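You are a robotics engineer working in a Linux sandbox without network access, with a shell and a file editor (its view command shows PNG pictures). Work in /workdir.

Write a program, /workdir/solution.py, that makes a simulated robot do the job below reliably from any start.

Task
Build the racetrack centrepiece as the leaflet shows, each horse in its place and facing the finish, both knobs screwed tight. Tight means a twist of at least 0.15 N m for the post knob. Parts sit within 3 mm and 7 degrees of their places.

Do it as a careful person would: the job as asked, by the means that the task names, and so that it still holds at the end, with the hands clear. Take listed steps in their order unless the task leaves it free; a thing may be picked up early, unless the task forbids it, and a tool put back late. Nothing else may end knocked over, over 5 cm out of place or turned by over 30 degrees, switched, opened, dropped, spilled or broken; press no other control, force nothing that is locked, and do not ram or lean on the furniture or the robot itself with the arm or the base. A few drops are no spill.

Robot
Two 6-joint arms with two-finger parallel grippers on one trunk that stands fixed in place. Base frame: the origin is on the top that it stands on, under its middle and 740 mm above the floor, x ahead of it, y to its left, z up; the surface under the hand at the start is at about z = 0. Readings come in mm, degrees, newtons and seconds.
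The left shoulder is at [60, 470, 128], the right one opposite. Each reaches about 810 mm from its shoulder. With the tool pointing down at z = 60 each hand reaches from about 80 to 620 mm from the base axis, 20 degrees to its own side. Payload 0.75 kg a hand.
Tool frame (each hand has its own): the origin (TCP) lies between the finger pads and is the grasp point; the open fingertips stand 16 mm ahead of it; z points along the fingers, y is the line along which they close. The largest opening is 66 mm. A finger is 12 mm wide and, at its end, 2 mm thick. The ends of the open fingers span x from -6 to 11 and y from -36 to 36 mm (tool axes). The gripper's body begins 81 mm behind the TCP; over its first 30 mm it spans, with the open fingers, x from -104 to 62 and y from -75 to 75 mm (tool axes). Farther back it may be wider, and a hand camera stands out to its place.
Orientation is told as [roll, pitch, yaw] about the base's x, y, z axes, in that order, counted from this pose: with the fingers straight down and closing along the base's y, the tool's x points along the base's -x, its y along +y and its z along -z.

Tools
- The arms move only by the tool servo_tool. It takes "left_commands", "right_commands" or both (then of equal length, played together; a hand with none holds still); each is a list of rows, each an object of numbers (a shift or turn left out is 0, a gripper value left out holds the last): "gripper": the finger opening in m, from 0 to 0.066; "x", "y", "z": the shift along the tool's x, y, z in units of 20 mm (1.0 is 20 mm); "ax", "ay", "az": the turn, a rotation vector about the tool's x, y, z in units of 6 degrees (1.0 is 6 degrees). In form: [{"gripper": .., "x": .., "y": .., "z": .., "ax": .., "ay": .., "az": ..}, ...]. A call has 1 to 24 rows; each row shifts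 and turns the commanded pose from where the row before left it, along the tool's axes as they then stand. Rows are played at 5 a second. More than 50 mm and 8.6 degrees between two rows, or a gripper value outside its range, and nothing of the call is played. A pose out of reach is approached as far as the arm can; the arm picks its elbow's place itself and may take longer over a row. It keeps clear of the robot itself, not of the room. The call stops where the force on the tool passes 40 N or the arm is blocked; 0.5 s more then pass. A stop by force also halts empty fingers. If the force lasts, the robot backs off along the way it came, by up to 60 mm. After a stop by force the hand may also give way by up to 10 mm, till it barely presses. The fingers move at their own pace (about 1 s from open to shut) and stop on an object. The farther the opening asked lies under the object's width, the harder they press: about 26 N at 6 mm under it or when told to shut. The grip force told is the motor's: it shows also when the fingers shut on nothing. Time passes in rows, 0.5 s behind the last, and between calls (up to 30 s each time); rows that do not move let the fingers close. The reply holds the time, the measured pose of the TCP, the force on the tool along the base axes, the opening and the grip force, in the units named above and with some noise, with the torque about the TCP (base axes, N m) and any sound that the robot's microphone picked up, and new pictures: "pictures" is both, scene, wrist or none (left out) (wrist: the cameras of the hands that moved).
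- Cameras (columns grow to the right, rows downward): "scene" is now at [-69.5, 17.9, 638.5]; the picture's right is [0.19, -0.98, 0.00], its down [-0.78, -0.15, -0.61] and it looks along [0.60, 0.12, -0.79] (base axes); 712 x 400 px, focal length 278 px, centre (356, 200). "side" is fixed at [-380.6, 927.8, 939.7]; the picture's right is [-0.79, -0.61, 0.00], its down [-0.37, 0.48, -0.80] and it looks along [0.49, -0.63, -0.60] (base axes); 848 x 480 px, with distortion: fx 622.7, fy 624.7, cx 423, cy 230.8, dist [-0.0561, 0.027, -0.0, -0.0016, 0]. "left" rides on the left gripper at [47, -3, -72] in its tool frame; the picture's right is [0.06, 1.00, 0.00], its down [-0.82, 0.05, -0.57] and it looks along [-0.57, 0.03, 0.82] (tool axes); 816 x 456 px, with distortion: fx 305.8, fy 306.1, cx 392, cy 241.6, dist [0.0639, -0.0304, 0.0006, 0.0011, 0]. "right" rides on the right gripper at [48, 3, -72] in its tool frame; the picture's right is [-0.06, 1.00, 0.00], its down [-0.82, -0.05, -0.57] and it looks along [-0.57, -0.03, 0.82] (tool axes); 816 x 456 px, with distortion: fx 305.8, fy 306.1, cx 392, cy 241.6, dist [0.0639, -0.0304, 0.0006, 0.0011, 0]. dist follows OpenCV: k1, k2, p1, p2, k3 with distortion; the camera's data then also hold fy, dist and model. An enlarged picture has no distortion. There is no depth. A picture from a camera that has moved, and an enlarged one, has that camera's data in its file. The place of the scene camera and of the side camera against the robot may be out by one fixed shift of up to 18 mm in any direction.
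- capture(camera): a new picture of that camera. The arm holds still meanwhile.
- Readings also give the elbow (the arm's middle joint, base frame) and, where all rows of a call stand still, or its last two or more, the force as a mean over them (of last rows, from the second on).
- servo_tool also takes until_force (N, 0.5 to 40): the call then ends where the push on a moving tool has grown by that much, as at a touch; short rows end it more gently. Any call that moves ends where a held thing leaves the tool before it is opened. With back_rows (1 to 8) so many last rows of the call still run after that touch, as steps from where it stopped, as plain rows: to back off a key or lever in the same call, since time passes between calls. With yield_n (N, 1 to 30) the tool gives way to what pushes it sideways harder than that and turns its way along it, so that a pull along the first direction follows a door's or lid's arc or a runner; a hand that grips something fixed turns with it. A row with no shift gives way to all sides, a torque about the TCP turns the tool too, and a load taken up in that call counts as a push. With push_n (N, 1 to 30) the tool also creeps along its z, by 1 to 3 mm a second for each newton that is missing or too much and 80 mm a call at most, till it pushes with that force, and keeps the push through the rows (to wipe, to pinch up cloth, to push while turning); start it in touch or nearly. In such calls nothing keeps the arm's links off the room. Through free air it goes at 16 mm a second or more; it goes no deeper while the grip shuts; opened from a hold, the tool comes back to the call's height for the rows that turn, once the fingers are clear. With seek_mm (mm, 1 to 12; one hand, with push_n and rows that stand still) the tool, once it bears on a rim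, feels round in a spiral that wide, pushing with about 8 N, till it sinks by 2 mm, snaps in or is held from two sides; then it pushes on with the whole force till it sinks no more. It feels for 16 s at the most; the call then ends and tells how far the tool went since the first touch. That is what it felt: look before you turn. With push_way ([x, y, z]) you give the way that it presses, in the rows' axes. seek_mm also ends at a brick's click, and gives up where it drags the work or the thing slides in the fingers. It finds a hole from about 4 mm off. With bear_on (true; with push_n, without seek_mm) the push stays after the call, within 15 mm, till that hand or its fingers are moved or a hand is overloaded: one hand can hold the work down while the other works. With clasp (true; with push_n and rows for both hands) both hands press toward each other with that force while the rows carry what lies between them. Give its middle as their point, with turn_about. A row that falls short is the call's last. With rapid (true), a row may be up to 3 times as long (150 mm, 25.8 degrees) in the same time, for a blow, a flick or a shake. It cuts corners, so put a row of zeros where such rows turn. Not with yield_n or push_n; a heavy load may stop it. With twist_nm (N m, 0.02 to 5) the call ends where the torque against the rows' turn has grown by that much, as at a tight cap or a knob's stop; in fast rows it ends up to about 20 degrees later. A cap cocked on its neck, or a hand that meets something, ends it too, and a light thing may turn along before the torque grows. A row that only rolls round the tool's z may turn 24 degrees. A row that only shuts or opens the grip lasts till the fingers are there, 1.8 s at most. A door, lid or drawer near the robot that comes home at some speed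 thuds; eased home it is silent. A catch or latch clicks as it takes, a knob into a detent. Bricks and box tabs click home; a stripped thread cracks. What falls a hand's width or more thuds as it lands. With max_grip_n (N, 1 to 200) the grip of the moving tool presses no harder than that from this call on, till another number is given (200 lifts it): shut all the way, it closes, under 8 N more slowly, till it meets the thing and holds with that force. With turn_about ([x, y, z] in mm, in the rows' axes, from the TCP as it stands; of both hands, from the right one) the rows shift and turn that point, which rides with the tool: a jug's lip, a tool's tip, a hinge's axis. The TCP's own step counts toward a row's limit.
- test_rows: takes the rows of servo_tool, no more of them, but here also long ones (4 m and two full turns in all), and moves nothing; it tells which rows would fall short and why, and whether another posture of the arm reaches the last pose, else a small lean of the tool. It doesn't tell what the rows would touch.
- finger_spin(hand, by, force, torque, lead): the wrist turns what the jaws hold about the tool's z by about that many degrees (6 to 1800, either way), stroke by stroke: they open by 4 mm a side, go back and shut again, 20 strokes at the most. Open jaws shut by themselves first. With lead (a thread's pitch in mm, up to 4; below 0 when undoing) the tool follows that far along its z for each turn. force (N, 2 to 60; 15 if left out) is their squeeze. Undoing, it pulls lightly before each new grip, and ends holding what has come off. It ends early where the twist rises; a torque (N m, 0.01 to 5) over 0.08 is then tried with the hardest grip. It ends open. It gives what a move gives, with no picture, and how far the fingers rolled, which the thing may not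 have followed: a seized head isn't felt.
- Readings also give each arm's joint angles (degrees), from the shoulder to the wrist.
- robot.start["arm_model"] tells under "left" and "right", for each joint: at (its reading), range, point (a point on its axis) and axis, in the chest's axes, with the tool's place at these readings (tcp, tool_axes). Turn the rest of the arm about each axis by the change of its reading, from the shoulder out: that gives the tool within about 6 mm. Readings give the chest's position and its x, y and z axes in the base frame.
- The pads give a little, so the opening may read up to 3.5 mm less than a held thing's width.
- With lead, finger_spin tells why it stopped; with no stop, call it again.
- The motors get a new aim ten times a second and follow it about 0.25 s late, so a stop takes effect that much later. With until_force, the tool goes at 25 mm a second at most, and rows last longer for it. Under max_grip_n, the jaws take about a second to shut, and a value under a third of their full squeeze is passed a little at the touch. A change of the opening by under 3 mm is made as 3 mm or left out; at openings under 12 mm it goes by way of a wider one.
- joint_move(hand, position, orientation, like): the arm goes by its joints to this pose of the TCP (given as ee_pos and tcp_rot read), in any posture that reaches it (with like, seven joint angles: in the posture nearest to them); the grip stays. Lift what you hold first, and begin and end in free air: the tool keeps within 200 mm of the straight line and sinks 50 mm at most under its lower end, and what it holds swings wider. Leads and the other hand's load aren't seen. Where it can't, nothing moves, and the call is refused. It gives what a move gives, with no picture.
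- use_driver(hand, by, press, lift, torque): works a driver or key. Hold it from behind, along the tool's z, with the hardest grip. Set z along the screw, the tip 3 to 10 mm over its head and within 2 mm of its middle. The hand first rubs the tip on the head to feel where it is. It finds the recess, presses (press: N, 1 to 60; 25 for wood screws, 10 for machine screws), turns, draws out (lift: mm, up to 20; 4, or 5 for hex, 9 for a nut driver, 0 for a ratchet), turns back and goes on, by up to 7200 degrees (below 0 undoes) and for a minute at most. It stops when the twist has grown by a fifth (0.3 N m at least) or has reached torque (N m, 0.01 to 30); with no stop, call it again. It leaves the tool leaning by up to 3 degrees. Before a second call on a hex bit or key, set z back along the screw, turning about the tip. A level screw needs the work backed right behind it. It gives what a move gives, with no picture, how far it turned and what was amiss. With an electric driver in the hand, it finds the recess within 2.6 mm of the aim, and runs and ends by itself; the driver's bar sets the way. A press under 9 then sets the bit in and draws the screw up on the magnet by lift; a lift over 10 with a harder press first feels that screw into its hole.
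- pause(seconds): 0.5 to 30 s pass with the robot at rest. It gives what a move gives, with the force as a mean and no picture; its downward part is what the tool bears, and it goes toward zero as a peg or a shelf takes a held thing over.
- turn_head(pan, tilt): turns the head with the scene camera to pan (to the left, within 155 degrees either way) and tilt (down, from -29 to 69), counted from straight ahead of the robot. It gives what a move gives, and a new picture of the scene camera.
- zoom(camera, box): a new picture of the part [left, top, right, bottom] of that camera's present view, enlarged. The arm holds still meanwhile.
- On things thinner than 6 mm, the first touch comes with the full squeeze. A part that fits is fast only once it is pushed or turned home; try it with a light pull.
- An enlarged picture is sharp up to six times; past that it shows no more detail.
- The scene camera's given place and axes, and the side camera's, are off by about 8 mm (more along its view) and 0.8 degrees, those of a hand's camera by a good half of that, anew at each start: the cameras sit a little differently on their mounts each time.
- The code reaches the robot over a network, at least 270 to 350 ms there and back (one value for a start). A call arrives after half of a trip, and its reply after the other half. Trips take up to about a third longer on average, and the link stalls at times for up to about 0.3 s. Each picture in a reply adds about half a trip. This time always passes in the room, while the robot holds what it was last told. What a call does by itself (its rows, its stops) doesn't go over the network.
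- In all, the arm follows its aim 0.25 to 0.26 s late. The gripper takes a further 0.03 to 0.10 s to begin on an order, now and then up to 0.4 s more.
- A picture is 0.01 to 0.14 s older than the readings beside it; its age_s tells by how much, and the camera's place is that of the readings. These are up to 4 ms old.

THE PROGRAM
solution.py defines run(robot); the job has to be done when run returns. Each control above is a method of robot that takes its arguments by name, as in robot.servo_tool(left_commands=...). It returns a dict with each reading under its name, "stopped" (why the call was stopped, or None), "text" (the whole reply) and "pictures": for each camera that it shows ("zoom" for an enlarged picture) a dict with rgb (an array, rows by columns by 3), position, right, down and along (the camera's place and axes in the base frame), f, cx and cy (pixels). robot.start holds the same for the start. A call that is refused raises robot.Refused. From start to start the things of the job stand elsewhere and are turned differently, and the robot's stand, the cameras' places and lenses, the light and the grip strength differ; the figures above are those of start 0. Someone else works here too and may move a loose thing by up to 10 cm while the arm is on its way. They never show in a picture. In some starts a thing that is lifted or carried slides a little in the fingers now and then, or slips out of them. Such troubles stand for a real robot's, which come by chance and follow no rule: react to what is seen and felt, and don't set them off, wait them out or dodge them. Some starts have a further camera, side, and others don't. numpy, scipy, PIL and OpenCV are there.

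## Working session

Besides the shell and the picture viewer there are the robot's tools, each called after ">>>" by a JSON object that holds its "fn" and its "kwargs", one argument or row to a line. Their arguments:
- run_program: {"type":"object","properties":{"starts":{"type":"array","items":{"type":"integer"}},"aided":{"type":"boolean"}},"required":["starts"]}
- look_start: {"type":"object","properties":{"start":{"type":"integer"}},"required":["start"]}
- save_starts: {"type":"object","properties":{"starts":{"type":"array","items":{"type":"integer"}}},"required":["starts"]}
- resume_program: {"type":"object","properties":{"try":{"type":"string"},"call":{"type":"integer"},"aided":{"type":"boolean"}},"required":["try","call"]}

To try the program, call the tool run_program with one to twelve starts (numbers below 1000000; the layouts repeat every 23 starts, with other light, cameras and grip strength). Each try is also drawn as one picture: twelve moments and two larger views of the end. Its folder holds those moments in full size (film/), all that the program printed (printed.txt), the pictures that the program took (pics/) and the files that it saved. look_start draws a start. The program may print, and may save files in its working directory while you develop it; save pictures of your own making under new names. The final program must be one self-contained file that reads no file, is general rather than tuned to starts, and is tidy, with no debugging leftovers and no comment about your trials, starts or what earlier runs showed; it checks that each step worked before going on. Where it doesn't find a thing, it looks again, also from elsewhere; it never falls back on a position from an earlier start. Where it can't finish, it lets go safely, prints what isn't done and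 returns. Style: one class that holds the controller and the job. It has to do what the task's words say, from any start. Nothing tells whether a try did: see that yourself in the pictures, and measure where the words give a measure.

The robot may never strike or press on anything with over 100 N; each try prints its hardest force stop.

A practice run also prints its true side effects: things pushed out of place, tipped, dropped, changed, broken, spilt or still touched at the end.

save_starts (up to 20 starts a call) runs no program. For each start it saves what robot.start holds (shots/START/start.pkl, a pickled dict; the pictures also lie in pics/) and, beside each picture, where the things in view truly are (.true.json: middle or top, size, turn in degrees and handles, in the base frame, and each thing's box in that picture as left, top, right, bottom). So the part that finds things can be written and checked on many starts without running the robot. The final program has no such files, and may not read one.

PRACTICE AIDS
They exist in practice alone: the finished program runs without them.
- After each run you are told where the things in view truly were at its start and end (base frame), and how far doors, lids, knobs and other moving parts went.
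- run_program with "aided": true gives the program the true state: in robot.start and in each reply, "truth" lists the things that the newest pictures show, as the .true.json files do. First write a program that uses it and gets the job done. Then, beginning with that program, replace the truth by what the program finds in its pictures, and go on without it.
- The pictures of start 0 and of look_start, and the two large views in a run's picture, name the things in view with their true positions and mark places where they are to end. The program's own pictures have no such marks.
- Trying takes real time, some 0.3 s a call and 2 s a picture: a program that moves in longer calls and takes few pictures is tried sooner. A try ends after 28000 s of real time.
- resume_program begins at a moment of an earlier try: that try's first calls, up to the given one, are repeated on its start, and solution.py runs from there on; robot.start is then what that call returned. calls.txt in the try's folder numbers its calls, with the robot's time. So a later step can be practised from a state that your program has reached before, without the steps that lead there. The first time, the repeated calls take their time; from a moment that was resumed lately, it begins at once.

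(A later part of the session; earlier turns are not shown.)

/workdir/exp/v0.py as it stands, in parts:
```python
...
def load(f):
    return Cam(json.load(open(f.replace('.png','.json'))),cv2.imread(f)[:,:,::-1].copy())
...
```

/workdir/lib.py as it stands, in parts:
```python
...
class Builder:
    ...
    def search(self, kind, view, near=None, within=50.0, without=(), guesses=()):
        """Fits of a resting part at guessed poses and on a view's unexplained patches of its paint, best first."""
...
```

View /workdir/tmp/a.png

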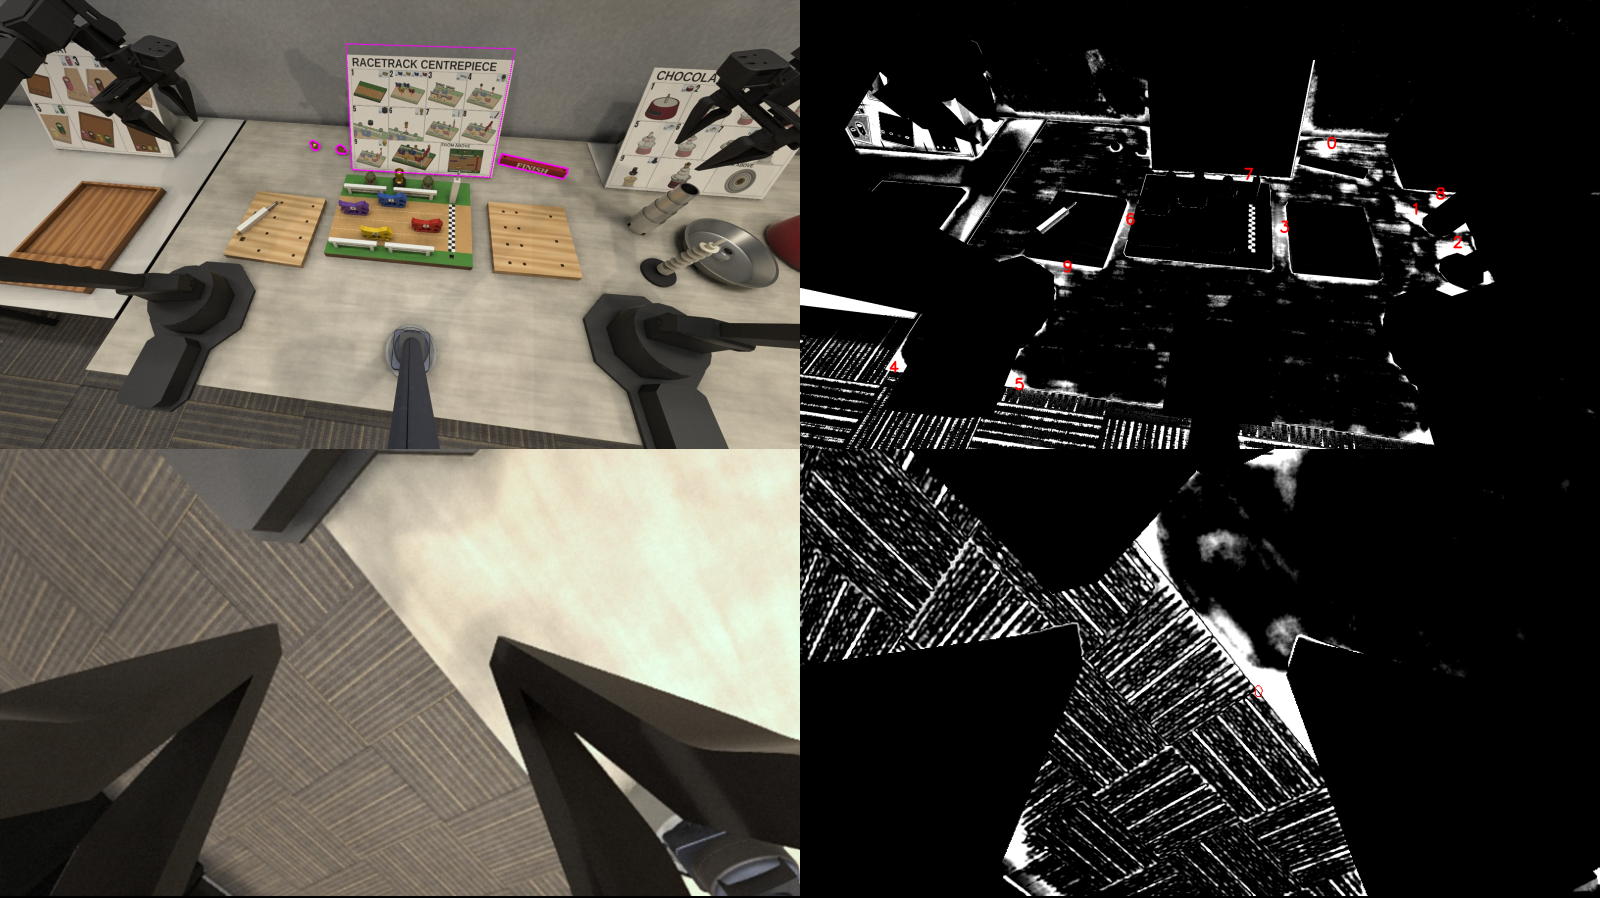

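```bash
cd /workdir && awk '/\[583\] PICK/,/\[900\] MOVE/' runs/032_start14/log.txt | cut -c1-200 | grep -v "leads\|route" | head -90; cat tmp/t38.py; cat tmp/t15.py; grep -n -i "knob" runs/032_start14/*.txt | grep -v "^runs/032_start14/log" | head -8 | cut -c1-300
```

```text
[583] PICK knob left slant 19 width 16 skew 0 cost 19.9 at [636.14 297.22  12.85] t 880.8
  look knob 0.68 1.00 [ 2.51 -1.5  -0.45 -0.47 -0.   -0.02]
  search 0.78 [ 4. -1.  1. -0.  0. -0.] []
[588] PICK knob left slant 42 width 16 skew 33 cost 24.7 at [666.98 276.56  13.06] t 894.3
  look knob 0.77 1.00 [ 1.52  1.7  -0.47  3.21 -0.    0.17]
  search 0.78 [2. 1. 1. 3. 0. 0.] []
  settle [-0.12  0.11 -0.8 ] 0.16
  grip 0.0 of 16
[595] TROUBLE the knob was missed
  board 0.78 [0.02 0.04 0.   0.   0.   0.  ]
  stands purple horse 0.78/0.93 0.67/1.00 0.68/0.79
  stands yellow horse 0.72/0.80 0.62/0.99 0.57/0.34
  stands blue horse 0.82/0.94 0.61/0.96 0.76/0.35
  stands red horse 0.83/0.91 0.67/0.94 0.56/0.67
  stands fence 0.81/0.75 0.75/0.69 0.78/0.24
  stands fence 0.67/0.79 0.79/0.80 0.77/0.46
  stands fence 0.64/0.90 0.84/0.92 0.66/0.49
  stands fence 0.74/0.92 0.95/0.72 0.47/0.20
  stands bush 0.80/0.75 0.64/0.91 0.72/0.40
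  stands bush 0.80/0.75 0.73/0.88 0.70/0.89
  stands podium 0.89/0.45 0.81/0.76 0.84/0.25
  stands trophy 0.65/0.59 0.65/0.61 0.75/0.48
  stands post 0.89/0.61 0.71/0.63 0.71/0.64
  stands post 0.82/0.33 0.71/0.58 0.77/0.64
  stands banner 0.84/0.98 0.90/0.88 0.89/0.95
  board 0.78 [-0.01 -0.    0.    0.    0.   -0.  ]
  tray [-2.16 -0.54  0.    0.    0.    0.57]
  tray [-0.09 -0.63  0.    0.    0.    0.09]
[612] LOCATE knob t 916.1
  [615] lead [684.16 277.79  10.01]
  [641] lead [347.55  42.44  32.62] 0.13 0.33
  examined 0.20 [0.23 0.16 0.44 0.  ] [358.67 -20.8   33.76 -55.09  80.59  52.28]
  [662] lead [ 294.07 -116.24   13.07]
  [665] lead [303.68 -71.13  32.38]
  [668] lead [ 376.9  -161.78   30.64] -0.02 0.32
  examined 0.27 [0.39 0.45 0.   0.35 0.  ] [360.87 -82.68  13.7   15.46  92.06 -14.67]
  [684] lead [372.02 -84.2   31.56]
  [720] lead [344.67 147.68  32.58]
  [730] lead [424.47 -27.08  32.79]
  [736] lead [311.74 233.9   32.04] 0.19 0.25
  examined 0.33 [0.49 0.25 0.32 0.41 0.  ] [309.34 235.1   13.88   5.4   92.89  -5.13]
  [773] lead [359.77 -90.61  13.8 ] 0.02 0.32
  examined 0.16 [0.22 0.72 0.06] [389.8  -15.25  45.44  10.01 -28.04 113.33]
  [776] lead [407.03 -80.06  32.44]
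  [779] lead [ 468.02 -126.14   33.02]
[811] TROUBLE a knob was not found
  board 0.79 [-0.01 -0.    0.    0.    0.   -0.  ]
  stands purple horse 0.78/0.93 0.68/1.00 0.63/0.76
  stands yellow horse 0.72/0.80 0.62/0.97 0.57/0.39
  stands blue horse 0.83/0.94 0.62/0.96 0.68/0.35
  stands red horse 0.83/0.91 0.69/0.94 0.65/0.68
  stands fence 0.81/0.75 0.76/0.69 0.68/0.10
  stands fence 0.68/0.79 0.78/0.86 0.78/0.46
  stands fence 0.64/0.90 0.86/0.92 0.71/0.48
  stands fence 0.72/0.92 0.95/0.73 0.42/0.23
  stands bush 0.79/0.75 0.66/0.91 0.75/0.39
  stands bush 0.81/0.75 0.70/0.88 0.68/0.89
  stands podium 0.89/0.45 0.80/0.77 0.74/0.32
  stands trophy 0.65/0.59 0.63/0.61 0.71/0.52
  stands post 0.88/0.61 0.73/0.64 0.71/0.64
  stands post 0.84/0.33 0.77/0.58 0.82/0.64
  stands banner 0.84/0.98 0.90/0.88 0.82/0.88
[817] PICK knob left slant 17 width 16 skew 12 cost 25.3 at [634.89 297.16   8.3 ] t 1357.2
  look knob 0.72 1.00 [ 0.54  1.48 -1.08  1.34 -0.    0.07]
  search 0.73 [ 1.  2. -1.  1.  0.  0.] []
  settle [-1.81  0.76 -1.64] 1.96
  settle [-1.63  0.63 -1.56] 1.75
  settle [-1.57  0.53 -1.7 ] 1.66
  grip 14.4 of 16
  held 0.90 [(122, 0.9)] [ 2.08 -0.56  0.44  0.02  2.96 -0.18] [0.3  0.3  0.91 1.89 1.62 0.86]
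[826] MOVE left cost 17.6 handover t 1375.2
  held 0.92 [(120, 0.92)] [-0.05  0.02  0.38 -0.09  0.62  0.08] [0.3  0.33 0.94 1.9  1.62 0.86]
  taker 0.74 [(108, 0.76)] [-1.22 -0.04  2.2  -0.17  0.48  0.12] [0.56 0.89 0.64 1.24 1.34 1.41]
  settle [-0.33 -0.35 -1.4 ] 0.48
  grip 24.1 of 25
STOP 836 servo_tool stopped in row 7 (left hand): the force on the tool passed its limit at 40 N (the readings are from after the stop) (hand on the other arm); the commanded pose is now the measured 
[837] TROUBLE the left arm was stopped on its way
[840] TROUBLE the knob slipped out
  board 0.78 [0.01 0.02 0.   0.   0.   0.  ]
  stands purple horse 0.77/0.93 0.68/1.00 0.63/0.71
  stands yellow horse 0.72/0.80 0.62/0.99 0.53/0.38
  stands blue horse 0.84/0.94 0.61/0.96 0.61/0.37
  stands red horse 0.83/0.91 0.69/0.94 0.61/0.66
  stands fence 0.80/0.75 0.74/0.69 0.63/0.24
  stands fence 0.68/0.79 0.78/0.80 0.74/0.49
  stands fence 0.64/0.90 0.86/0.92 0.53/0.49
  stands fence 0.73/0.92 0.95/0.72 0.44/0.11
  stands bush 0.80/0.75 0.66/0.91 0.69/0.44
  stands bush 0.81/0.75 0.68/0.88 0.70/0.89
  stands podium 0.88/0.45 0.80/0.50 0.80/0.24
import sys,glob; sys.path.insert(0,'tmp')
from ov import *
ims=[];name=sys.argv[1]
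for a in sys.argv[2:]:
  run,ns=a.split(':'); lo,hi=map(int,ns.split('-'))
  for f in sorted(glob.glob(f'runs/{run}/v/*.pkl')):
    n=int(f.split('/')[-1][:4])
    if not lo<=n<=hi or 'pano' in f: continue
    b,v=loadv(f); H,W=v.rgb.shape[:2]
    for h,a in b.arm.items():
        if a.held and a.held.part.pose is None: a.held.part.pose=b.tool(h)@a.held.in_hand
    if not [p for p in b.parts if name in p.name and p.pose is not None]: continue
    p=min([p for p in b.parts if name in p.name and p.pose is not None],key=lambda p:angle_between(p.pose[:3,3]-v.pose[:3,3],sight(v,[W/2,H/2])[0])+norm(p.pose[:3,3]-v.pose[:3,3])/10)
    if not in_picture(v,project(v,carry(p.pose,p.kind.shape.middle))): continue
    im=draw(v,[(p.kind.shape,p.pose,(255,0,255))],b.screens(v,[p]),size=(260,260),count=70,gain=1.3,pad=25); cv2.putText(im,f.split('/')[-1][:-4],(3,12),0,.45,(0,255,255))
    ims.append(im)
mont(ims,'tmp/a.png',min(6,len(ims)))
import sys,glob; sys.path.insert(0,'tmp')
from ov import *
ims=[]
for a in sys.argv[1:]:
    run,n=a.split(':'); f=glob.glob(f'runs/{run}/v/{int(n):04d}_*.pkl')[0]
    b,v=loadv(f); H,W=v.rgb.shape[:2]
    it=[(MOUTHS,b.board)]+[(a.held.part.kind.shape,b.tool(h)@a.held.in_hand,(0,255,255),1) for h,a in b.arm.items() if a.held]
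    it+=[(p.kind.shape,p.pose,(255,0,255),1) for p in b.parts if p.pose is not None and not any(a.held and a.held.part is p for a in b.arm.values()) and carry(inv(v.pose),p.pose[:3,3])[2]>30]
    ims.append(draw(v,it,b.screens(v),box=np.array([0,0,W,H]),size=(660,370),count=200))
mont(ims,'tmp/a.png',min(3,len(ims)))
runs/032_start14/printed.txt:1:left ['knob'] t 14152.0
```

```bash
cd /workdir && ls runs/032_start14/v | awk -F_ '$1>=583 && $1<=625' | tr '\n' ' '; ls runs/032_start14/v | awk -F_ '$1>=817 && $1<=845' | tr '\n' ' '; sed -n '584,596p;826,840p' runs/032_start14/calls.txt | cut -c1-220; ls runs/032_start14 | head -30
```

```text
0583_zleft.pkl 0588_left.pkl 0591_left.pkl 0598_zscene.pkl 0599_zscene.pkl 0600_zleft.pkl 0601_zright.pkl 0602_zscene.pkl 0612_pano.pkl 0615_left.pkl 0618_left.pkl 0623_right.pkl 0817_zright.pkl 0820_left.pkl 0826_left.pkl 0829_left.pkl 0832_right.pkl 0843_zscene.pkl 0844_zscene.pkl 0845_zleft.pkl 584 888.5 s servo_tool
585 889.6 s joint_move
586 893.2 s servo_tool
587 894.3 s joint_move
588 894.7 s capture
589 901.6 s servo_tool
590 902.6 s joint_move
591 903.0 s capture
592 906.4 s servo_tool
593 907.8 s servo_tool
594 909.3 s servo_tool
595 911.3 s servo_tool
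596 915.0 s servo_tool
826 1375.6 s capture
827 1380.8 s servo_tool
828 1381.8 s joint_move
829 1382.2 s capture
830 1387.6 s servo_tool
831 1388.7 s joint_move
832 1389.0 s capture
833 1392.0 s servo_tool
834 1397.8 s servo_tool
835 1403.6 s servo_tool
836 1406.1 s servo_tool
837 1407.2 s joint_move
838 1412.8 s servo_tool
839 1413.9 s joint_move
840 1419.2 s servo_tool
calls.txt
film
film.png
log.pkl
log.txt
pics
printed.txt
solution.py
state_s1.pkl
state_s10.pkl
state_s11.pkl
state_s12.pkl
state_s13.pkl
state_s14.pkl
state_s15.pkl
state_s16.pkl
state_s2.pkl
state_s3.pkl
state_s4.pkl
state_s5.pkl
state_s6.pkl
state_s7.pkl
state_s8.pkl
state_s9.pkl
state_survey.pkl
v
```

```bash
cd /workdir && rm -f tmp/a.png; python3 tmp/t15.py 032_start14:40 032_start14:588 032_start14:591 032_start14:612 032_start14:615 032_start14:618
```

```text
Traceback (most recent call last):
  File "/workdir/tmp/t15.py", line 9, in <module>
    ims.append(draw(v,it,b.screens(v),box=np.array([0,0,W,H]),size=(660,370),count=200))
               ~~~~^^^^^^^^^^^^^^^^^^^^^^^^^^^^^^^^^^^^^^^^^^^^^^^^^^^^^^^^^^^^^^^^^^^^
  File "/workdir/tmp/ov.py", line 13, in draw
    o=outline(it[0],it[1],view,screens if len(it)<4 else (),count)
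  File "/workdir/lib.py", line 529, in outline
    keep[keep] = in_sight(camera, points[keep], screens)
                 ~~~~~~~~^^^^^^^^^^^^^^^^^^^^^^^^^^^^^^^
  File "/workdir/lib.py", line 503, in in_sight
    centre = carry(pose, shape.middle) - origin
             ~~~~~^^^^^^^^^^^^^^^^^^^^
  File "/workdir/lib.py", line 111, in carry
    return np.asarray(points, float) @ np.swapaxes(pose[..., :3, :3], -1, -2) + (
                                                   ~~~~^^^^^^^^^^^^^
TypeError: 'NoneType' object is not subscriptable
```

View /workdir/tmp/a.png

```text
The path /workdir/tmp/a.png does not exist. Please provide a valid path.
```

```bash
cd /workdir && rm -f tmp/a.png; python3 tmp/t15.py 032_start14:588 032_start14:591 032_start14:612 032_start14:615 032_start14:618 032_start14:832
```

```text
(no output)
```

View /workdir/tmp/a.png

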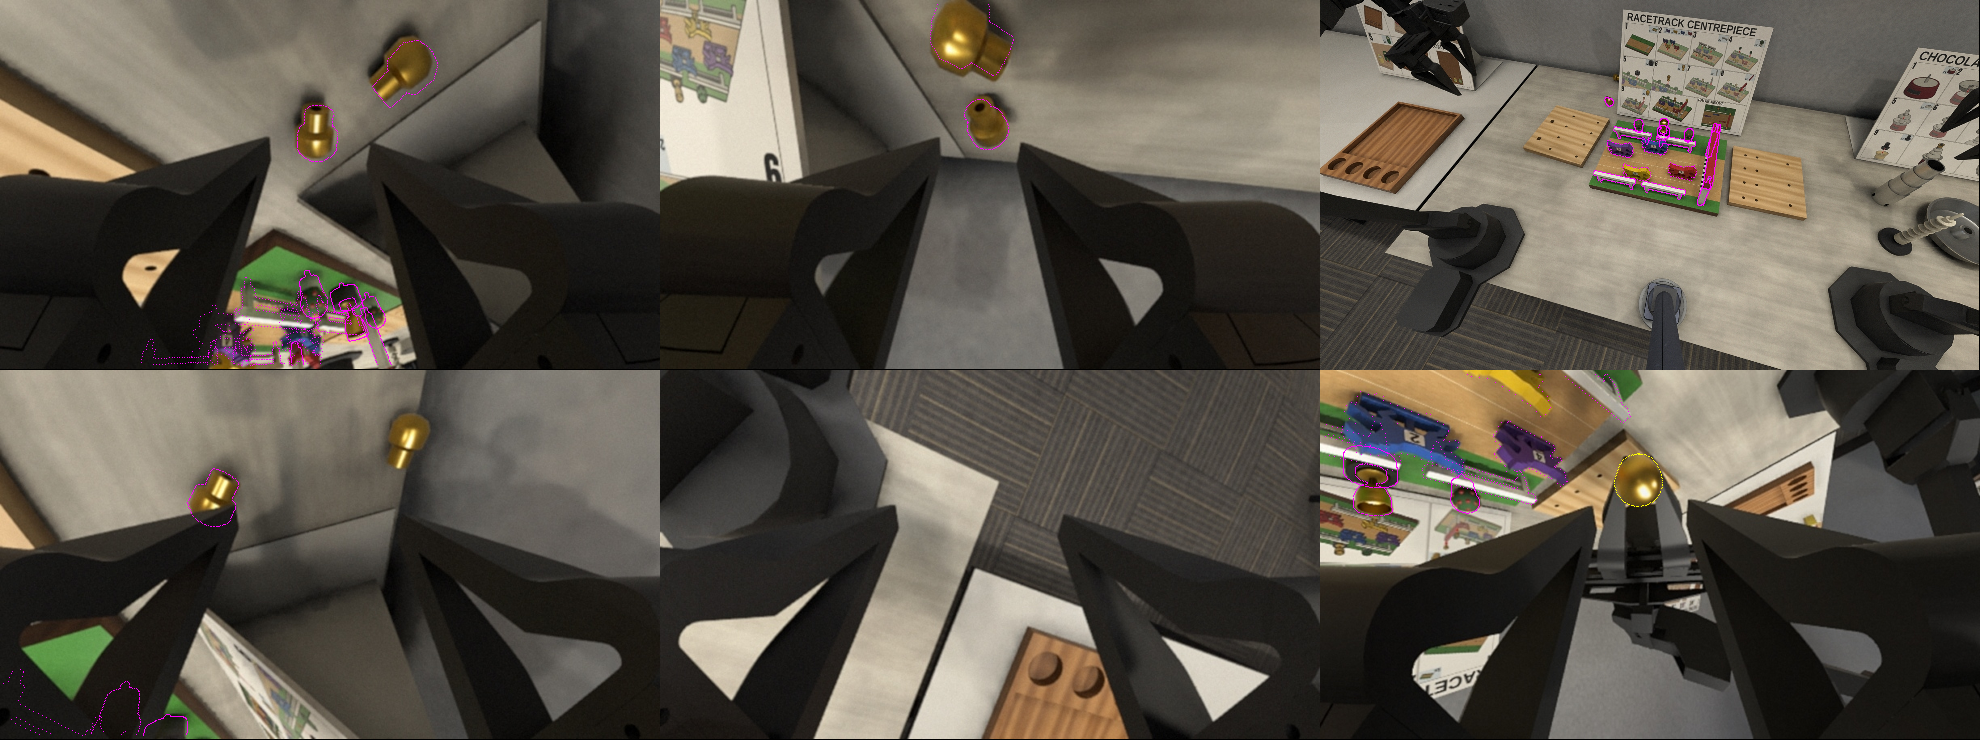

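```bash
cd /workdir && cat > tmp/t90.py <<'E'
import glob,re,collections
st=collections.defaultdict(lambda:collections.Counter())
for f in sorted(glob.glob('runs/02[5-9]_*/log.txt')+glob.glob('runs/03*/log.txt')):
    L=open(f).read().split('\n')
    for i,l in enumerate(L):
        m=re.search(r'PICK (.*) (left|right) slant (\d+) width (\d+)(?: skew (-?\d+))?',l)
        if not m: continue
        out='replan'
        for k in L[i+1:i+30]:
            if 'PICK' in k: break
            if 'TROUBLE' in k: out='missed' if 'missed' in k else 'landed' if 'landed' in k else 'moved' if 'not where' in k else 'slipped' if 'slipped' in k else 'other'; break
            if 'MOVE' in k or 'LAY' in k or 'DROP' in k: out='ok'; break
        name=m[1].split()[-1]
        st[name,int(m[4]),abs(int(m[5] or 0))][out]+=1
for k in sorted(st): print(k,dict(st[k]))
E
python3 tmp/t90.py
cat > tmp/t91.py <<'E'
import sys,pickle,numpy as np
np.set_printoptions(precision=1,suppress=True,linewidth=200)
run,lo,hi=sys.argv[1],int(sys.argv[2]),int(sys.argv[3])
for n,(c,kw,r) in enumerate(pickle.load(open(f'runs/{run}/log.pkl','rb')),1):
    if lo<=n<=hi:
        hs=[h for h in('left','right') if h+'_commands' in kw or kw.get('hand')==h]
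        print(n,c,hs,[len(kw.get(h+'_commands',[])) for h in hs],'t',r['t'],*[ (h[0],np.array(r[h+'_ee_pos']),np.array(r[h+'_force']),r[h+'_gripper_width']) for h in('left','right')],r.get('stopped') or '')
E
python3 tmp/t91.py 032_start14 830 840 | sed 's/array//g' | cut -c1-260
```

```text
('banner', 18, 0) {'ok': 48, 'moved': 1}
('banner', 18, 12) {'ok': 2}
('banner', 18, 24) {'ok': 1}
('banner', 26, 0) {'ok': 2, 'replan': 1}
('bush', 23, 0) {'ok': 13}
('bush', 23, 24) {'landed': 4}
('bush', 29, 0) {'ok': 117, 'replan': 3, 'moved': 6, 'landed': 1}
('bush', 29, 12) {'landed': 1, 'ok': 1}
('bush', 29, 24) {'missed': 1, 'landed': 1}
('bush', 51, 0) {'ok': 1}
('fence', 10, 0) {'ok': 208, 'moved': 1, 'landed': 1, 'slipped': 1, 'replan': 1}
('fence', 10, 12) {'replan': 1}
('fence', 24, 0) {'ok': 11, 'other': 1, 'moved': 2}
('fence', 24, 24) {'missed': 1}
('horse', 13, 0) {'ok': 211, 'replan': 1}
('horse', 37, 0) {'missed': 4, 'landed': 1}
('horse', 42, 0) {'ok': 4}
('knob', 16, 0) {'ok': 65, 'replan': 6, 'moved': 1, 'landed': 1, 'missed': 2}
('knob', 16, 12) {'ok': 1}
('knob', 16, 24) {'ok': 1}
('knob', 16, 33) {'missed': 1}
('knob', 25, 0) {'ok': 69}
('knob', 25, 33) {'replan': 1, 'ok': 1}
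('podium', 38, 0) {'ok': 71, 'moved': 7, 'replan': 7}
('podium', 38, 33) {'other': 2}
('post', 16, 0) {'ok': 104, 'moved': 1}
('trophy', 22, 0) {'ok': 2}
('trophy', 26, 0) {'moved': 36, 'replan': 2, 'ok': 51, 'missed': 1}
830 servo_tool ['right'] [20] t 1387.6 ('l', ([264.8, 161.3, 182. ]), ([-0.5, -0.1, -4.5]), 14.2) ('r', ([232.6, 103.2, 223. ]), ([ 0.2, -3.4,  0. ]), 34.9) 
831 joint_move ['right'] [0] t 1388.7 ('l', ([264.8, 161.3, 182. ]), ([ 0.2,  0.1, -3.2]), 14.2) ('r', ([231.5, 101.7, 224.3]), ([1.4, 7.3, 1.5]), 34.9) Traceback (most recent call last):
  File "/workdir/tmp/t91.py", line 7, in <module>
    print(n,c,hs,[len(kw.get(h+'_commands',[])) for h in hs],'t',r['t'],*[ (h[0],np.array(r[h+'_ee_pos']),np.array(r[h+'_force']),r[h+'_gripper_width']) for h in('left','right')],r.get('stopped') or '')
                                                                 ~^^^^^
KeyError: 't'
```

```bash
cd /workdir && sed -i "s/    if lo<=n<=hi:/    if lo<=n<=hi and 't' in r:/" tmp/t91.py; python3 tmp/t91.py 032_start14 830 840 | sed 's/array//g' | cut -c1-260; cat src/10_core.py | sed -n 1,258p | grep -v "^\s*$" | sed -n 95,240p
```

```text
830 servo_tool ['right'] [20] t 1387.6 ('l', ([264.8, 161.3, 182. ]), ([-0.5, -0.1, -4.5]), 14.2) ('r', ([232.6, 103.2, 223. ]), ([ 0.2, -3.4,  0. ]), 34.9) 
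831 joint_move ['right'] [0] t 1388.7 ('l', ([264.8, 161.3, 182. ]), ([ 0.2,  0.1, -3.2]), 14.2) ('r', ([231.5, 101.7, 224.3]), ([1.4, 7.3, 1.5]), 34.9) 
833 servo_tool ['right'] [9] t 1392.0 ('l', ([264.8, 161.3, 182. ]), ([ 0.2,  1.4, -3.4]), 14.2) ('r', ([247.1, 137.8, 181.2]), ([-2.1, -7.5, -1. ]), 34.9) 
834 servo_tool ['right'] [1] t 1397.8 ('l', ([264.9, 161.3, 182. ]), ([ 0.8,  2.3, -3.5]), 14.0) ('r', ([247.4, 138.3, 181.6]), ([-1.9, -6.3,  0.3]), 24.1) 
835 servo_tool ['left'] [1] t 1403.6 ('l', ([265. , 161.4, 182. ]), ([ 0.6,  2.5, -3.2]), 15.3) ('r', ([247.5, 138.3, 181.6]), ([-2.1, -8.2,  1.1]), 25.7) 
836 servo_tool ['left'] [7] t 1406.1 ('l', ([277. , 172.6, 200.4]), ([0.2, 1.4, 1.4]), 11.0) ('r', ([257.9, 146.1, 199.2]), ([ 0. ,  0.7, -1.4]), 15.5) stopped in row 7 (left hand): the force on the tool passed its limit at 40 N (the readings are from after th
837 joint_move ['left'] [0] t 1407.2 ('l', ([277.1, 172.6, 200.4]), ([ 3. , -0.2,  1.2]), 11.5) ('r', ([257.9, 146.1, 199.2]), ([-0.2,  1.3,  0. ]), 15.8) 
838 servo_tool ['left'] [24] t 1412.8 ('l', ([328. , 485. , 282.1]), ([ 0.2, -0.8, -3.4]), 65.5) ('r', ([258.9, 145.9, 198.9]), ([-0.6,  0.3,  0.6]), 0.0) 
839 joint_move ['left'] [0] t 1413.9 ('l', ([328.1, 484.4, 282.2]), ([-1.7, -1.1, -2.8]), 65.5) ('r', ([258.9, 145.9, 198.9]), ([1. , 0.8, 0. ]), 0.0) 
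840 servo_tool ['right'] [22] t 1419.2 ('l', ([328.1, 484.4, 282.2]), ([-1.6, -0.8, -2.6]), 65.5) ('r', ([ 316.9, -472.6,  257.8]), ([ 3.6, -0.3,  1.4]), 0.0) 
        return error
    def joints(self, hand):
        """The links' true angles."""
        motors = self.read_joints(hand)
        return motors + self.joint_error(hand, motors)
    def tool(self, hand):
        """The tool's true frame."""
        return self.forward(hand, self.joints(hand))
    # ------------------------------------------------------------ moving
    def rows_to(self, hand, aims, grip=None):
        """servo_tool rows that lead the commanded pose through these motor angles."""
        arm = self.arm[hand]
        rows = []
        for target in self.forward(hand, aims):
            whole = amount(inv(arm.command) @ target)
            pieces = int(max(norm(whole[:3]) / 49, norm(whole[3:]) / 8.5)) + 1
            for pose in blend(arm.command, target, np.arange(1, pieces + 1) / pieces):
                rows.append(row_between(arm.command, pose))
                arm.command = pose
        if grip is not None:
            rows[0]["gripper"] = float(np.clip(grip, 0, WIDEST)) / 1000
        return rows
    def permitted(self, hand, tools):
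        """Whether the robot, which keeps its hands off its own body, would take a hand through these tool frames."""
        arm, postures = self.arm[hand], self.inverse(hand, tools)
        if norm((tools[:, :3, 3] - arm.shoulder)[:, :2], axis=1).min() > 280:
            return True
        aims = self.with_lag(hand, np.r_[np.linspace(self.joints(hand), postures[0], 12)[1:], postures[1:]])
        poses = [arm.command, *self.forward(hand, aims)]
        rows = [row_between(*pair) for pair in zip(poses, poses[1:])]
        return "fall short" not in self.call("test_rows", **{hand + "_commands": rows})["text"]
    def restart_command(self, hand, joints):
        """A short move by the joints, after which the commanded pose is exactly known; tells whether it was made."""
        arm = self.arm[hand]
        aim = self.with_lag(hand, [joints])[-1]
        before, arm.command = arm.command, self.forward(hand, aim)
        angles = Rotation.from_matrix(arm.command[:3, :3] @ TOOL_DOWN).as_euler("xyz", degrees=True)
        try:
            self.call("joint_move", hand=hand, position=arm.command[:3, 3].tolist(), orientation=angles.tolist(),
                      like=np.insert(aim, 2, 0).tolist())
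        except Trouble:
            arm.command = before
            return False
        return True
    def nudge(self, hand, pose):
        """Moves the tool by a few millimetres through free air, as exactly as the arm can."""
        joints = self.inverse(hand, pose)
        if np.isnan(joints).any() or not self.restart_command(hand, joints):
            self.glide(hand, pose, speed=5, rest=1)
    def friction(self, hand, joints):
        """How far the aims have to lead the motors to bear the arm's weight, and how much more to move them."""
        arm = self.arm[hand]
        elbow, wrist, tool = self.links(hand, joints)
        out = unit((wrist - arm.shoulder) * (1, 1, 0))
        levers = np.array([elbow - arm.shoulder, wrist - elbow, tool[:3, 3] - wrist]) @ out / 300
        load = np.array([0, levers @ (1, 0.75, 0.3), levers @ (0, 0.32, 0.15), 0, 0.35 * levers[2], 0])
        return -load, np.array([0.17, 0.33 + 0.6 * abs(load[1]), 0.41, 0.22, 0.21, 0.22])
    def with_lag(self, hand, path):
        """Motor aims that make the links follow a path in spite of friction; the first only takes up the slack."""
        path = np.asarray(path, float)
        wanted = path - self.joint_error(hand, path - self.arm[hand].offsets)
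        stands = self.read_joints(hand)
        weight, drag = self.friction(hand, stands)
        way = np.zeros(6)
        aims = [stands + weight + 0.8 * drag * np.clip((wanted[0] - stands) / 0.1, -1, 1)]
        for angles in wanted:
            moves = np.abs(angles - stands) > 0.06
            way = np.where(moves, np.sign(angles - stands), way)
            stands = np.where(moves | (way * (angles - stands) > 0), angles, stands)
            weight, drag = self.friction(hand, stands)
            aims.append(stands + weight + way * drag)
        return np.array(aims)
    def follow(self, hand, path, grip=None, rest=0, picture=False, **options):
        """Plays a path of true joint angles, one a row."""
        arm = self.arm[hand]
        if np.isnan(path).any():
            raise Trouble(f"the {hand} arm does not reach")
        rows = self.rows_to(hand, self.with_lag(hand, path), grip) + [{}] * rest
        while rows:
            batch, rows = rows[:24], rows[24:]
            extra = {"pictures": "wrist"} if picture and not rows else {}
            reply = self.call("servo_tool", **{hand + "_commands": batch}, **options, **extra)
            short = "out of reach" in reply["text"]
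            if short:
                self.failed.append((hand, arm.command))
            if short or reply["stopped"]:
                self.restart_command(hand, self.joints(hand))
                break
        self.check_hold(hand)
        if short or reply["stopped"]:
            raise Trouble(f"the {hand} arm was stopped on its way")
        return reply
    def check_hold(self, hand):
        arm = self.arm[hand]
        if arm.held and self.opening(hand) < 0.3 * arm.held.width:
            part, arm.held = arm.held.part, None
            raise Trouble(f"the {part.name} slipped out", lost=part)
    def pace(self, hand, waypoints, speed=40.0, spin=8.0):
        """Cuts a path of joint angles into rows of at most speed mm and spin degrees, easing in and out."""
        waypoints = np.asarray(waypoints, float)
        if np.isnan(waypoints).any():
            raise Trouble(f"the {hand} arm does not reach")
        fine = np.concatenate([np.linspace(a, b, 12, endpoint=False) for a, b in zip(waypoints, waypoints[1:])]
                              + [waypoints[-1:]])
        poses = self.forward(hand, fine)
        steps = amount(inv(poses[:-1]) @ poses[1:])
        cost = np.max([norm(steps[:, :3], axis=1) / speed, norm(steps[:, 3:], axis=1) / spin,
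                       np.abs(np.diff(fine, axis=0)).max(1) / (1.8 * spin)], 0)
        done = np.r_[0, np.cumsum(cost + 1e-9)]
        if done[-1] > 2:
            marks = np.r_[np.linspace(0.5, done[-1] - 0.6, int(np.ceil(done[-1] - 1.1)) + 1), done[-1] - 0.12, done[-1]]
        else:
            marks = np.linspace(0, done[-1], int(np.ceil(done[-1])) + 1)[1:]
        return np.stack([np.interp(marks, done, column) for column in fine.T], -1)
    def swing(self, hand, *waypoints, speed=40.0, spin=8.0, **options):
        """Moves by the joints through waypoints."""
        return self.follow(hand, self.pace(hand, [self.joints(hand), *waypoints], speed, spin), **options)
    def line(self, hand, start, end):
        """Joint angles along the tool's straight way between two frames."""
        step = amount(inv(start) @ end)
        count = int(max(norm(step[:3]) / 15, norm(step[3:]) / 8)) + 1
        return self.inverse(hand, blend(start, end, np.arange(1, count + 1) / count))
    def glide(self, hand, pose, speed=12.0, spin=4.0, **options):
        """Moves the tool straight to a frame."""
        return self.swing(hand, *self.line(hand, self.tool(hand), pose), speed=speed, spin=spin, **options)
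    def roll(self, hand, degrees):
        """Turns the last joint alone."""
        count = int(abs(degrees) / 23) + 1
        self.arm[hand].command = self.arm[hand].command @ frame(turn(2, degrees))
        return self.call("servo_tool", **{hand + "_commands": [{"az": float(degrees) / count / 6}] * count})
    def grip(self, hand, width, **options):
        return self.call("servo_tool", **{hand + "_commands": [{"gripper": float(np.clip(width, 0, WIDEST)) / 1000}]},
                         **options)
```

```bash
cd /workdir && cat src/30_plan.py
```

```text
    # ------------------------------------------------------------ keeping clear

    def arm_shapes(self, hand):
        """The arm as it stands, as (shape, pose) pairs."""
        arm = self.arm[hand]
        elbow, wrist, tool = self.links(hand, self.joints(hand))
        shapes = [(PALM_SHAPE, tool), (fingers(round(self.opening(hand))), tool)]
        for start, end, shape in ((arm.shoulder, elbow, UPPER_ARM), (elbow, wrist, FOREARM)):
            x, y = unit(end - start), unit(np.cross((0, 0, 1), wrist - arm.shoulder))
            shapes.append((shape, frame(np.c_[x, y, np.cross(x, y)], start)))
        return shapes

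    def floors(self):
        return [(TABLE, np.eye(4)), (BOARD, self.board)] + [(TRAY.shape, tray) for tray in self.trays]

    def fixtures(self):
        return ([(LEAFLET, self.leaflet), (POLE, np.eye(4))]
                + [(ARM_BASE, shift(*self.arm[hand].shoulder[:2])) for hand in HANDS])

    def lying_about(self, without=()):
        return [(part.kind.shape, part.pose) for part in self.parts
                if part.pose is not None and not any(part is other for other in without)]

    def world(self, hand, without=(), other_parked=False):
        """The planes of all that this hand has to keep clear of."""
        def planes(shapes):
            return np.concatenate([shape.bulk @ inv(pose) for shape, pose in shapes])

        loose = self.lying_about(without) + [(SURROUNDINGS, self.bench)]
        other = [] if other_parked else self.arm_shapes(OTHER[hand])
        own_base = [(KEEP_OUT, shift(*self.arm[hand].shoulder[:2]))]
        return Record(floors=planes(self.floors()), things=planes(loose + self.fixtures() + other + own_base),
                      by_links=planes(loose + self.fixtures()[:2] + other))

    def clearances(self, hand, world, joints, opening, load=None):
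        """Columns: fingers to floors, fingers to things, palm and links to floors, to things, to the arm itself."""
        arm = self.arm[hand]
        elbow, wrist, tool = self.links(hand, joints)
        tips = fingers(round(opening)).skins + ([] if load is None else [load])
        balls = np.linspace(np.broadcast_to(arm.shoulder, elbow.shape), elbow, 7)[2:], np.linspace(elbow, wrist, 7)[1:]
        links = (np.concatenate(balls) @ world.by_links[..., :3].reshape(-1, 3).T + world.by_links[..., 3].ravel())
        links = links.reshape(links.shape[:2] + world.by_links.shape[:2]).max(3).min((0, 2)) - 38
        corners = carry(tool, np.concatenate([PALM[0], PALM[2], PALM[3]]))
        own = []
        for start, end, radius in ((arm.shoulder, elbow, 36), (elbow, wrist, 24)):
            start, axis = np.broadcast_to(start, end.shape)[:, None], (end - start)[:, None]
            share = np.clip(np.sum((corners - start) * axis, -1) / np.sum(axis * axis, -1), 0, 1)
            own.append(norm(corners - start - share[..., None] * axis, axis=-1).min(1) - radius)
        return np.stack([gaps(world.floors, tool, tips, 80.0), gaps(world.things, tool, tips),
                         gaps(world.floors, tool, PALM_SKIN),
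                         np.minimum(gaps(world.things, tool, PALM_SKIN), links), np.min(own, 0)], 1)

    def strain(self, hand, joints):
        """How awkward a posture is; inf where the arm cannot be trusted to take it."""
        arm = self.arm[hand]
        joints = np.asarray(joints, float)
        motors = joints - arm.offsets
        fold = motors[..., 2] - arm.bend
        low, high = arm.limits + [[25], [-25]] * np.array([1, 0.2, 0.3, 3.2, 0.1, 0.2])
        with np.errstate(invalid="ignore"):
            fine = np.all((motors > low) & (motors < high), -1) & (motors[..., 4] > 20) & (fold > 17)
        cost = ((np.maximum(45 - fold, 0) / 20) ** 2 + (np.maximum(np.abs(motors[..., 4] - 75) - 30, 0) / 20) ** 2
                + (motors[..., 3] / 75) ** 2 + (motors[..., 5] / 220) ** 2 + (np.maximum(fold - 140, 0) / 20) ** 2)
        return np.where(fine, cost, np.inf)

    def raised(self, hand, joints, height):
        """The posture with the tool that much higher, drawn in as far as the arm needs."""
        arm = self.arm[hand]
        pose = shift(z=height) @ self.forward(hand, joints)
        wrist = pose[:3, 3] - pose[:3, 2] * arm.hand - arm.shoulder
        longest = max(580, norm(wrist - (0, 0, height)))
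        excess = max(norm(wrist[:2]) - np.sqrt(max(longest ** 2 - wrist[2] ** 2, 0)), 0)
        return self.inverse(hand, shift(*(-excess * unit(wrist[:2]))) @ pose)

    def route(self, hand, goal, world, opening, load=None):
        """Waypoints of joint angles that lead to the goal with as much room to spare as can be had, or None."""
        start = self.joints(hand)
        ends = self.clearances(hand, world, np.array([start, goal]), opening, load)
        places = self.forward(hand, np.array([start, goal]))[:, :3, 3]
        scale = np.array([9, 8, 6, 2.5, 3, 1.5])
        known = {}

        def is_free(a, b, growth):
            key = a.tobytes() + b.tobytes()
            if key not in known:
                steps = np.linspace(a, b, int(norm((b - a) * scale) / 18) + 2)
                known[key] = (norm(self.forward(hand, steps)[:, None, :3, 3] - places, axis=2),
                              self.clearances(hand, world, steps, opening, load))
            away, room = known[key]
            eased = np.minimum(ends - 2, 0.7 * ends)[None] + growth * np.maximum(away - 25, 0)[..., None]
            return np.all(room > np.minimum(eased.min(1), np.array([200, 125, 230, 125, 27]) * growth))

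        def options(joints):
            poses = [self.raised(hand, joints, height) for height in (35, 70, 120, 190, 270)]
            poses += [self.inverse(hand, self.forward(hand, joints) @ shift(z=-back)) for back in (60, 130)]
            return [[]] + [[q] for q in poses if np.isfinite(self.strain(hand, q))]

        middles = [[]]
        for waist, roll in ((start, start), (goal, goal), ((start + goal) / 2,) * 2, (start, goal), (goal, start)):
            for reach, height in ((330, 260), (330, 380), (460, 300)):
                middle = self.inverse(hand, self.tool_frame(hand, self.arm[hand].shoulder * (1, 1, 0) + (reach, 0, height), 15))
                middles.append([np.r_[waist[0], middle[1:5], roll[5]]])
        paths = [[start, *a, *m, *b, goal] for a, m, b in product(options(start), middles, options(goal))]
        paths.sort(key=lambda path: norm(np.diff(path, axis=0) * scale, axis=1).sum() + 20 * len(path))
        for growth, path in product((0.22, 0.12, 0.05), paths):
            if all(is_free(a, b, growth) for a, b in zip(path, path[1:])):
                print("  route", growth, len(path)) if growth < 0.2 else 0  #D
                return path[1:]
        return None

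    def travel(self, hand, goal, opening=None):
        """Takes the hand, with what it holds, through free air to a posture."""
        held = self.arm[hand].held
        width = max(self.opening(hand), opening or 0)
        load = None if held is None else carry(held.in_hand, held.part.kind.shape.corners)
        path = self.route(hand, goal, self.world(hand, [held.part] if held else []), width, load)
        if path is None:
            raise Trouble(f"no free way for the {hand} arm")
        self.swing(hand, *path, grip=opening)
        self.restart_command(hand, goal)

    def close_view(self, point, distance, earlier=()):
        """A hand camera's view of a point, clear of the fingers and from another side than earlier views; or None."""
        bearing, slant, roll = (grid.ravel() for grid in np.meshgrid(np.arange(0, 360, 30), (12, 30, 48), np.arange(0, 360, 45)))
        rays = turn(2, bearing) @ turn(1, -slant) @ turn(2, roll) @ TOOL_DOWN
        cameras = frame(rays @ turn(1, 18), point - distance * rays[..., 2])
        fresh = in_sight(point + (0, 0, 8), cameras[:, :3, 3], [(*thing, 0.0) for thing in self.lying_about() + self.fixtures()])
        for view in earlier:
            fresh &= angle_between(rays[..., 2], point - view.pose[:3, 3]) > 38
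        options = []
        for hand in HANDS:
            joints = self.inverse(hand, cameras @ shift(*-self.arm[hand].mount[:3, 3]))
            cost = self.strain(hand, joints) + slant / 50 + np.abs(joints - self.joints(hand)).max(1) / 100
            live = np.flatnonzero(fresh & np.isfinite(cost))
            if len(live):
                room = self.clearances(hand, self.world(hand, other_parked=True), joints[live], WIDEST)
                options += [(cost[k], hand, joints[k]) for k in live[np.all(room > (55, 25, 55, 25, 10), 1)]]
        if not options:
            return None
        _, hand, joints = min(options, key=lambda option: option[0])
        self.park(OTHER[hand])
        self.travel(hand, joints, WIDEST)
        return self.wrist_view(hand)
```

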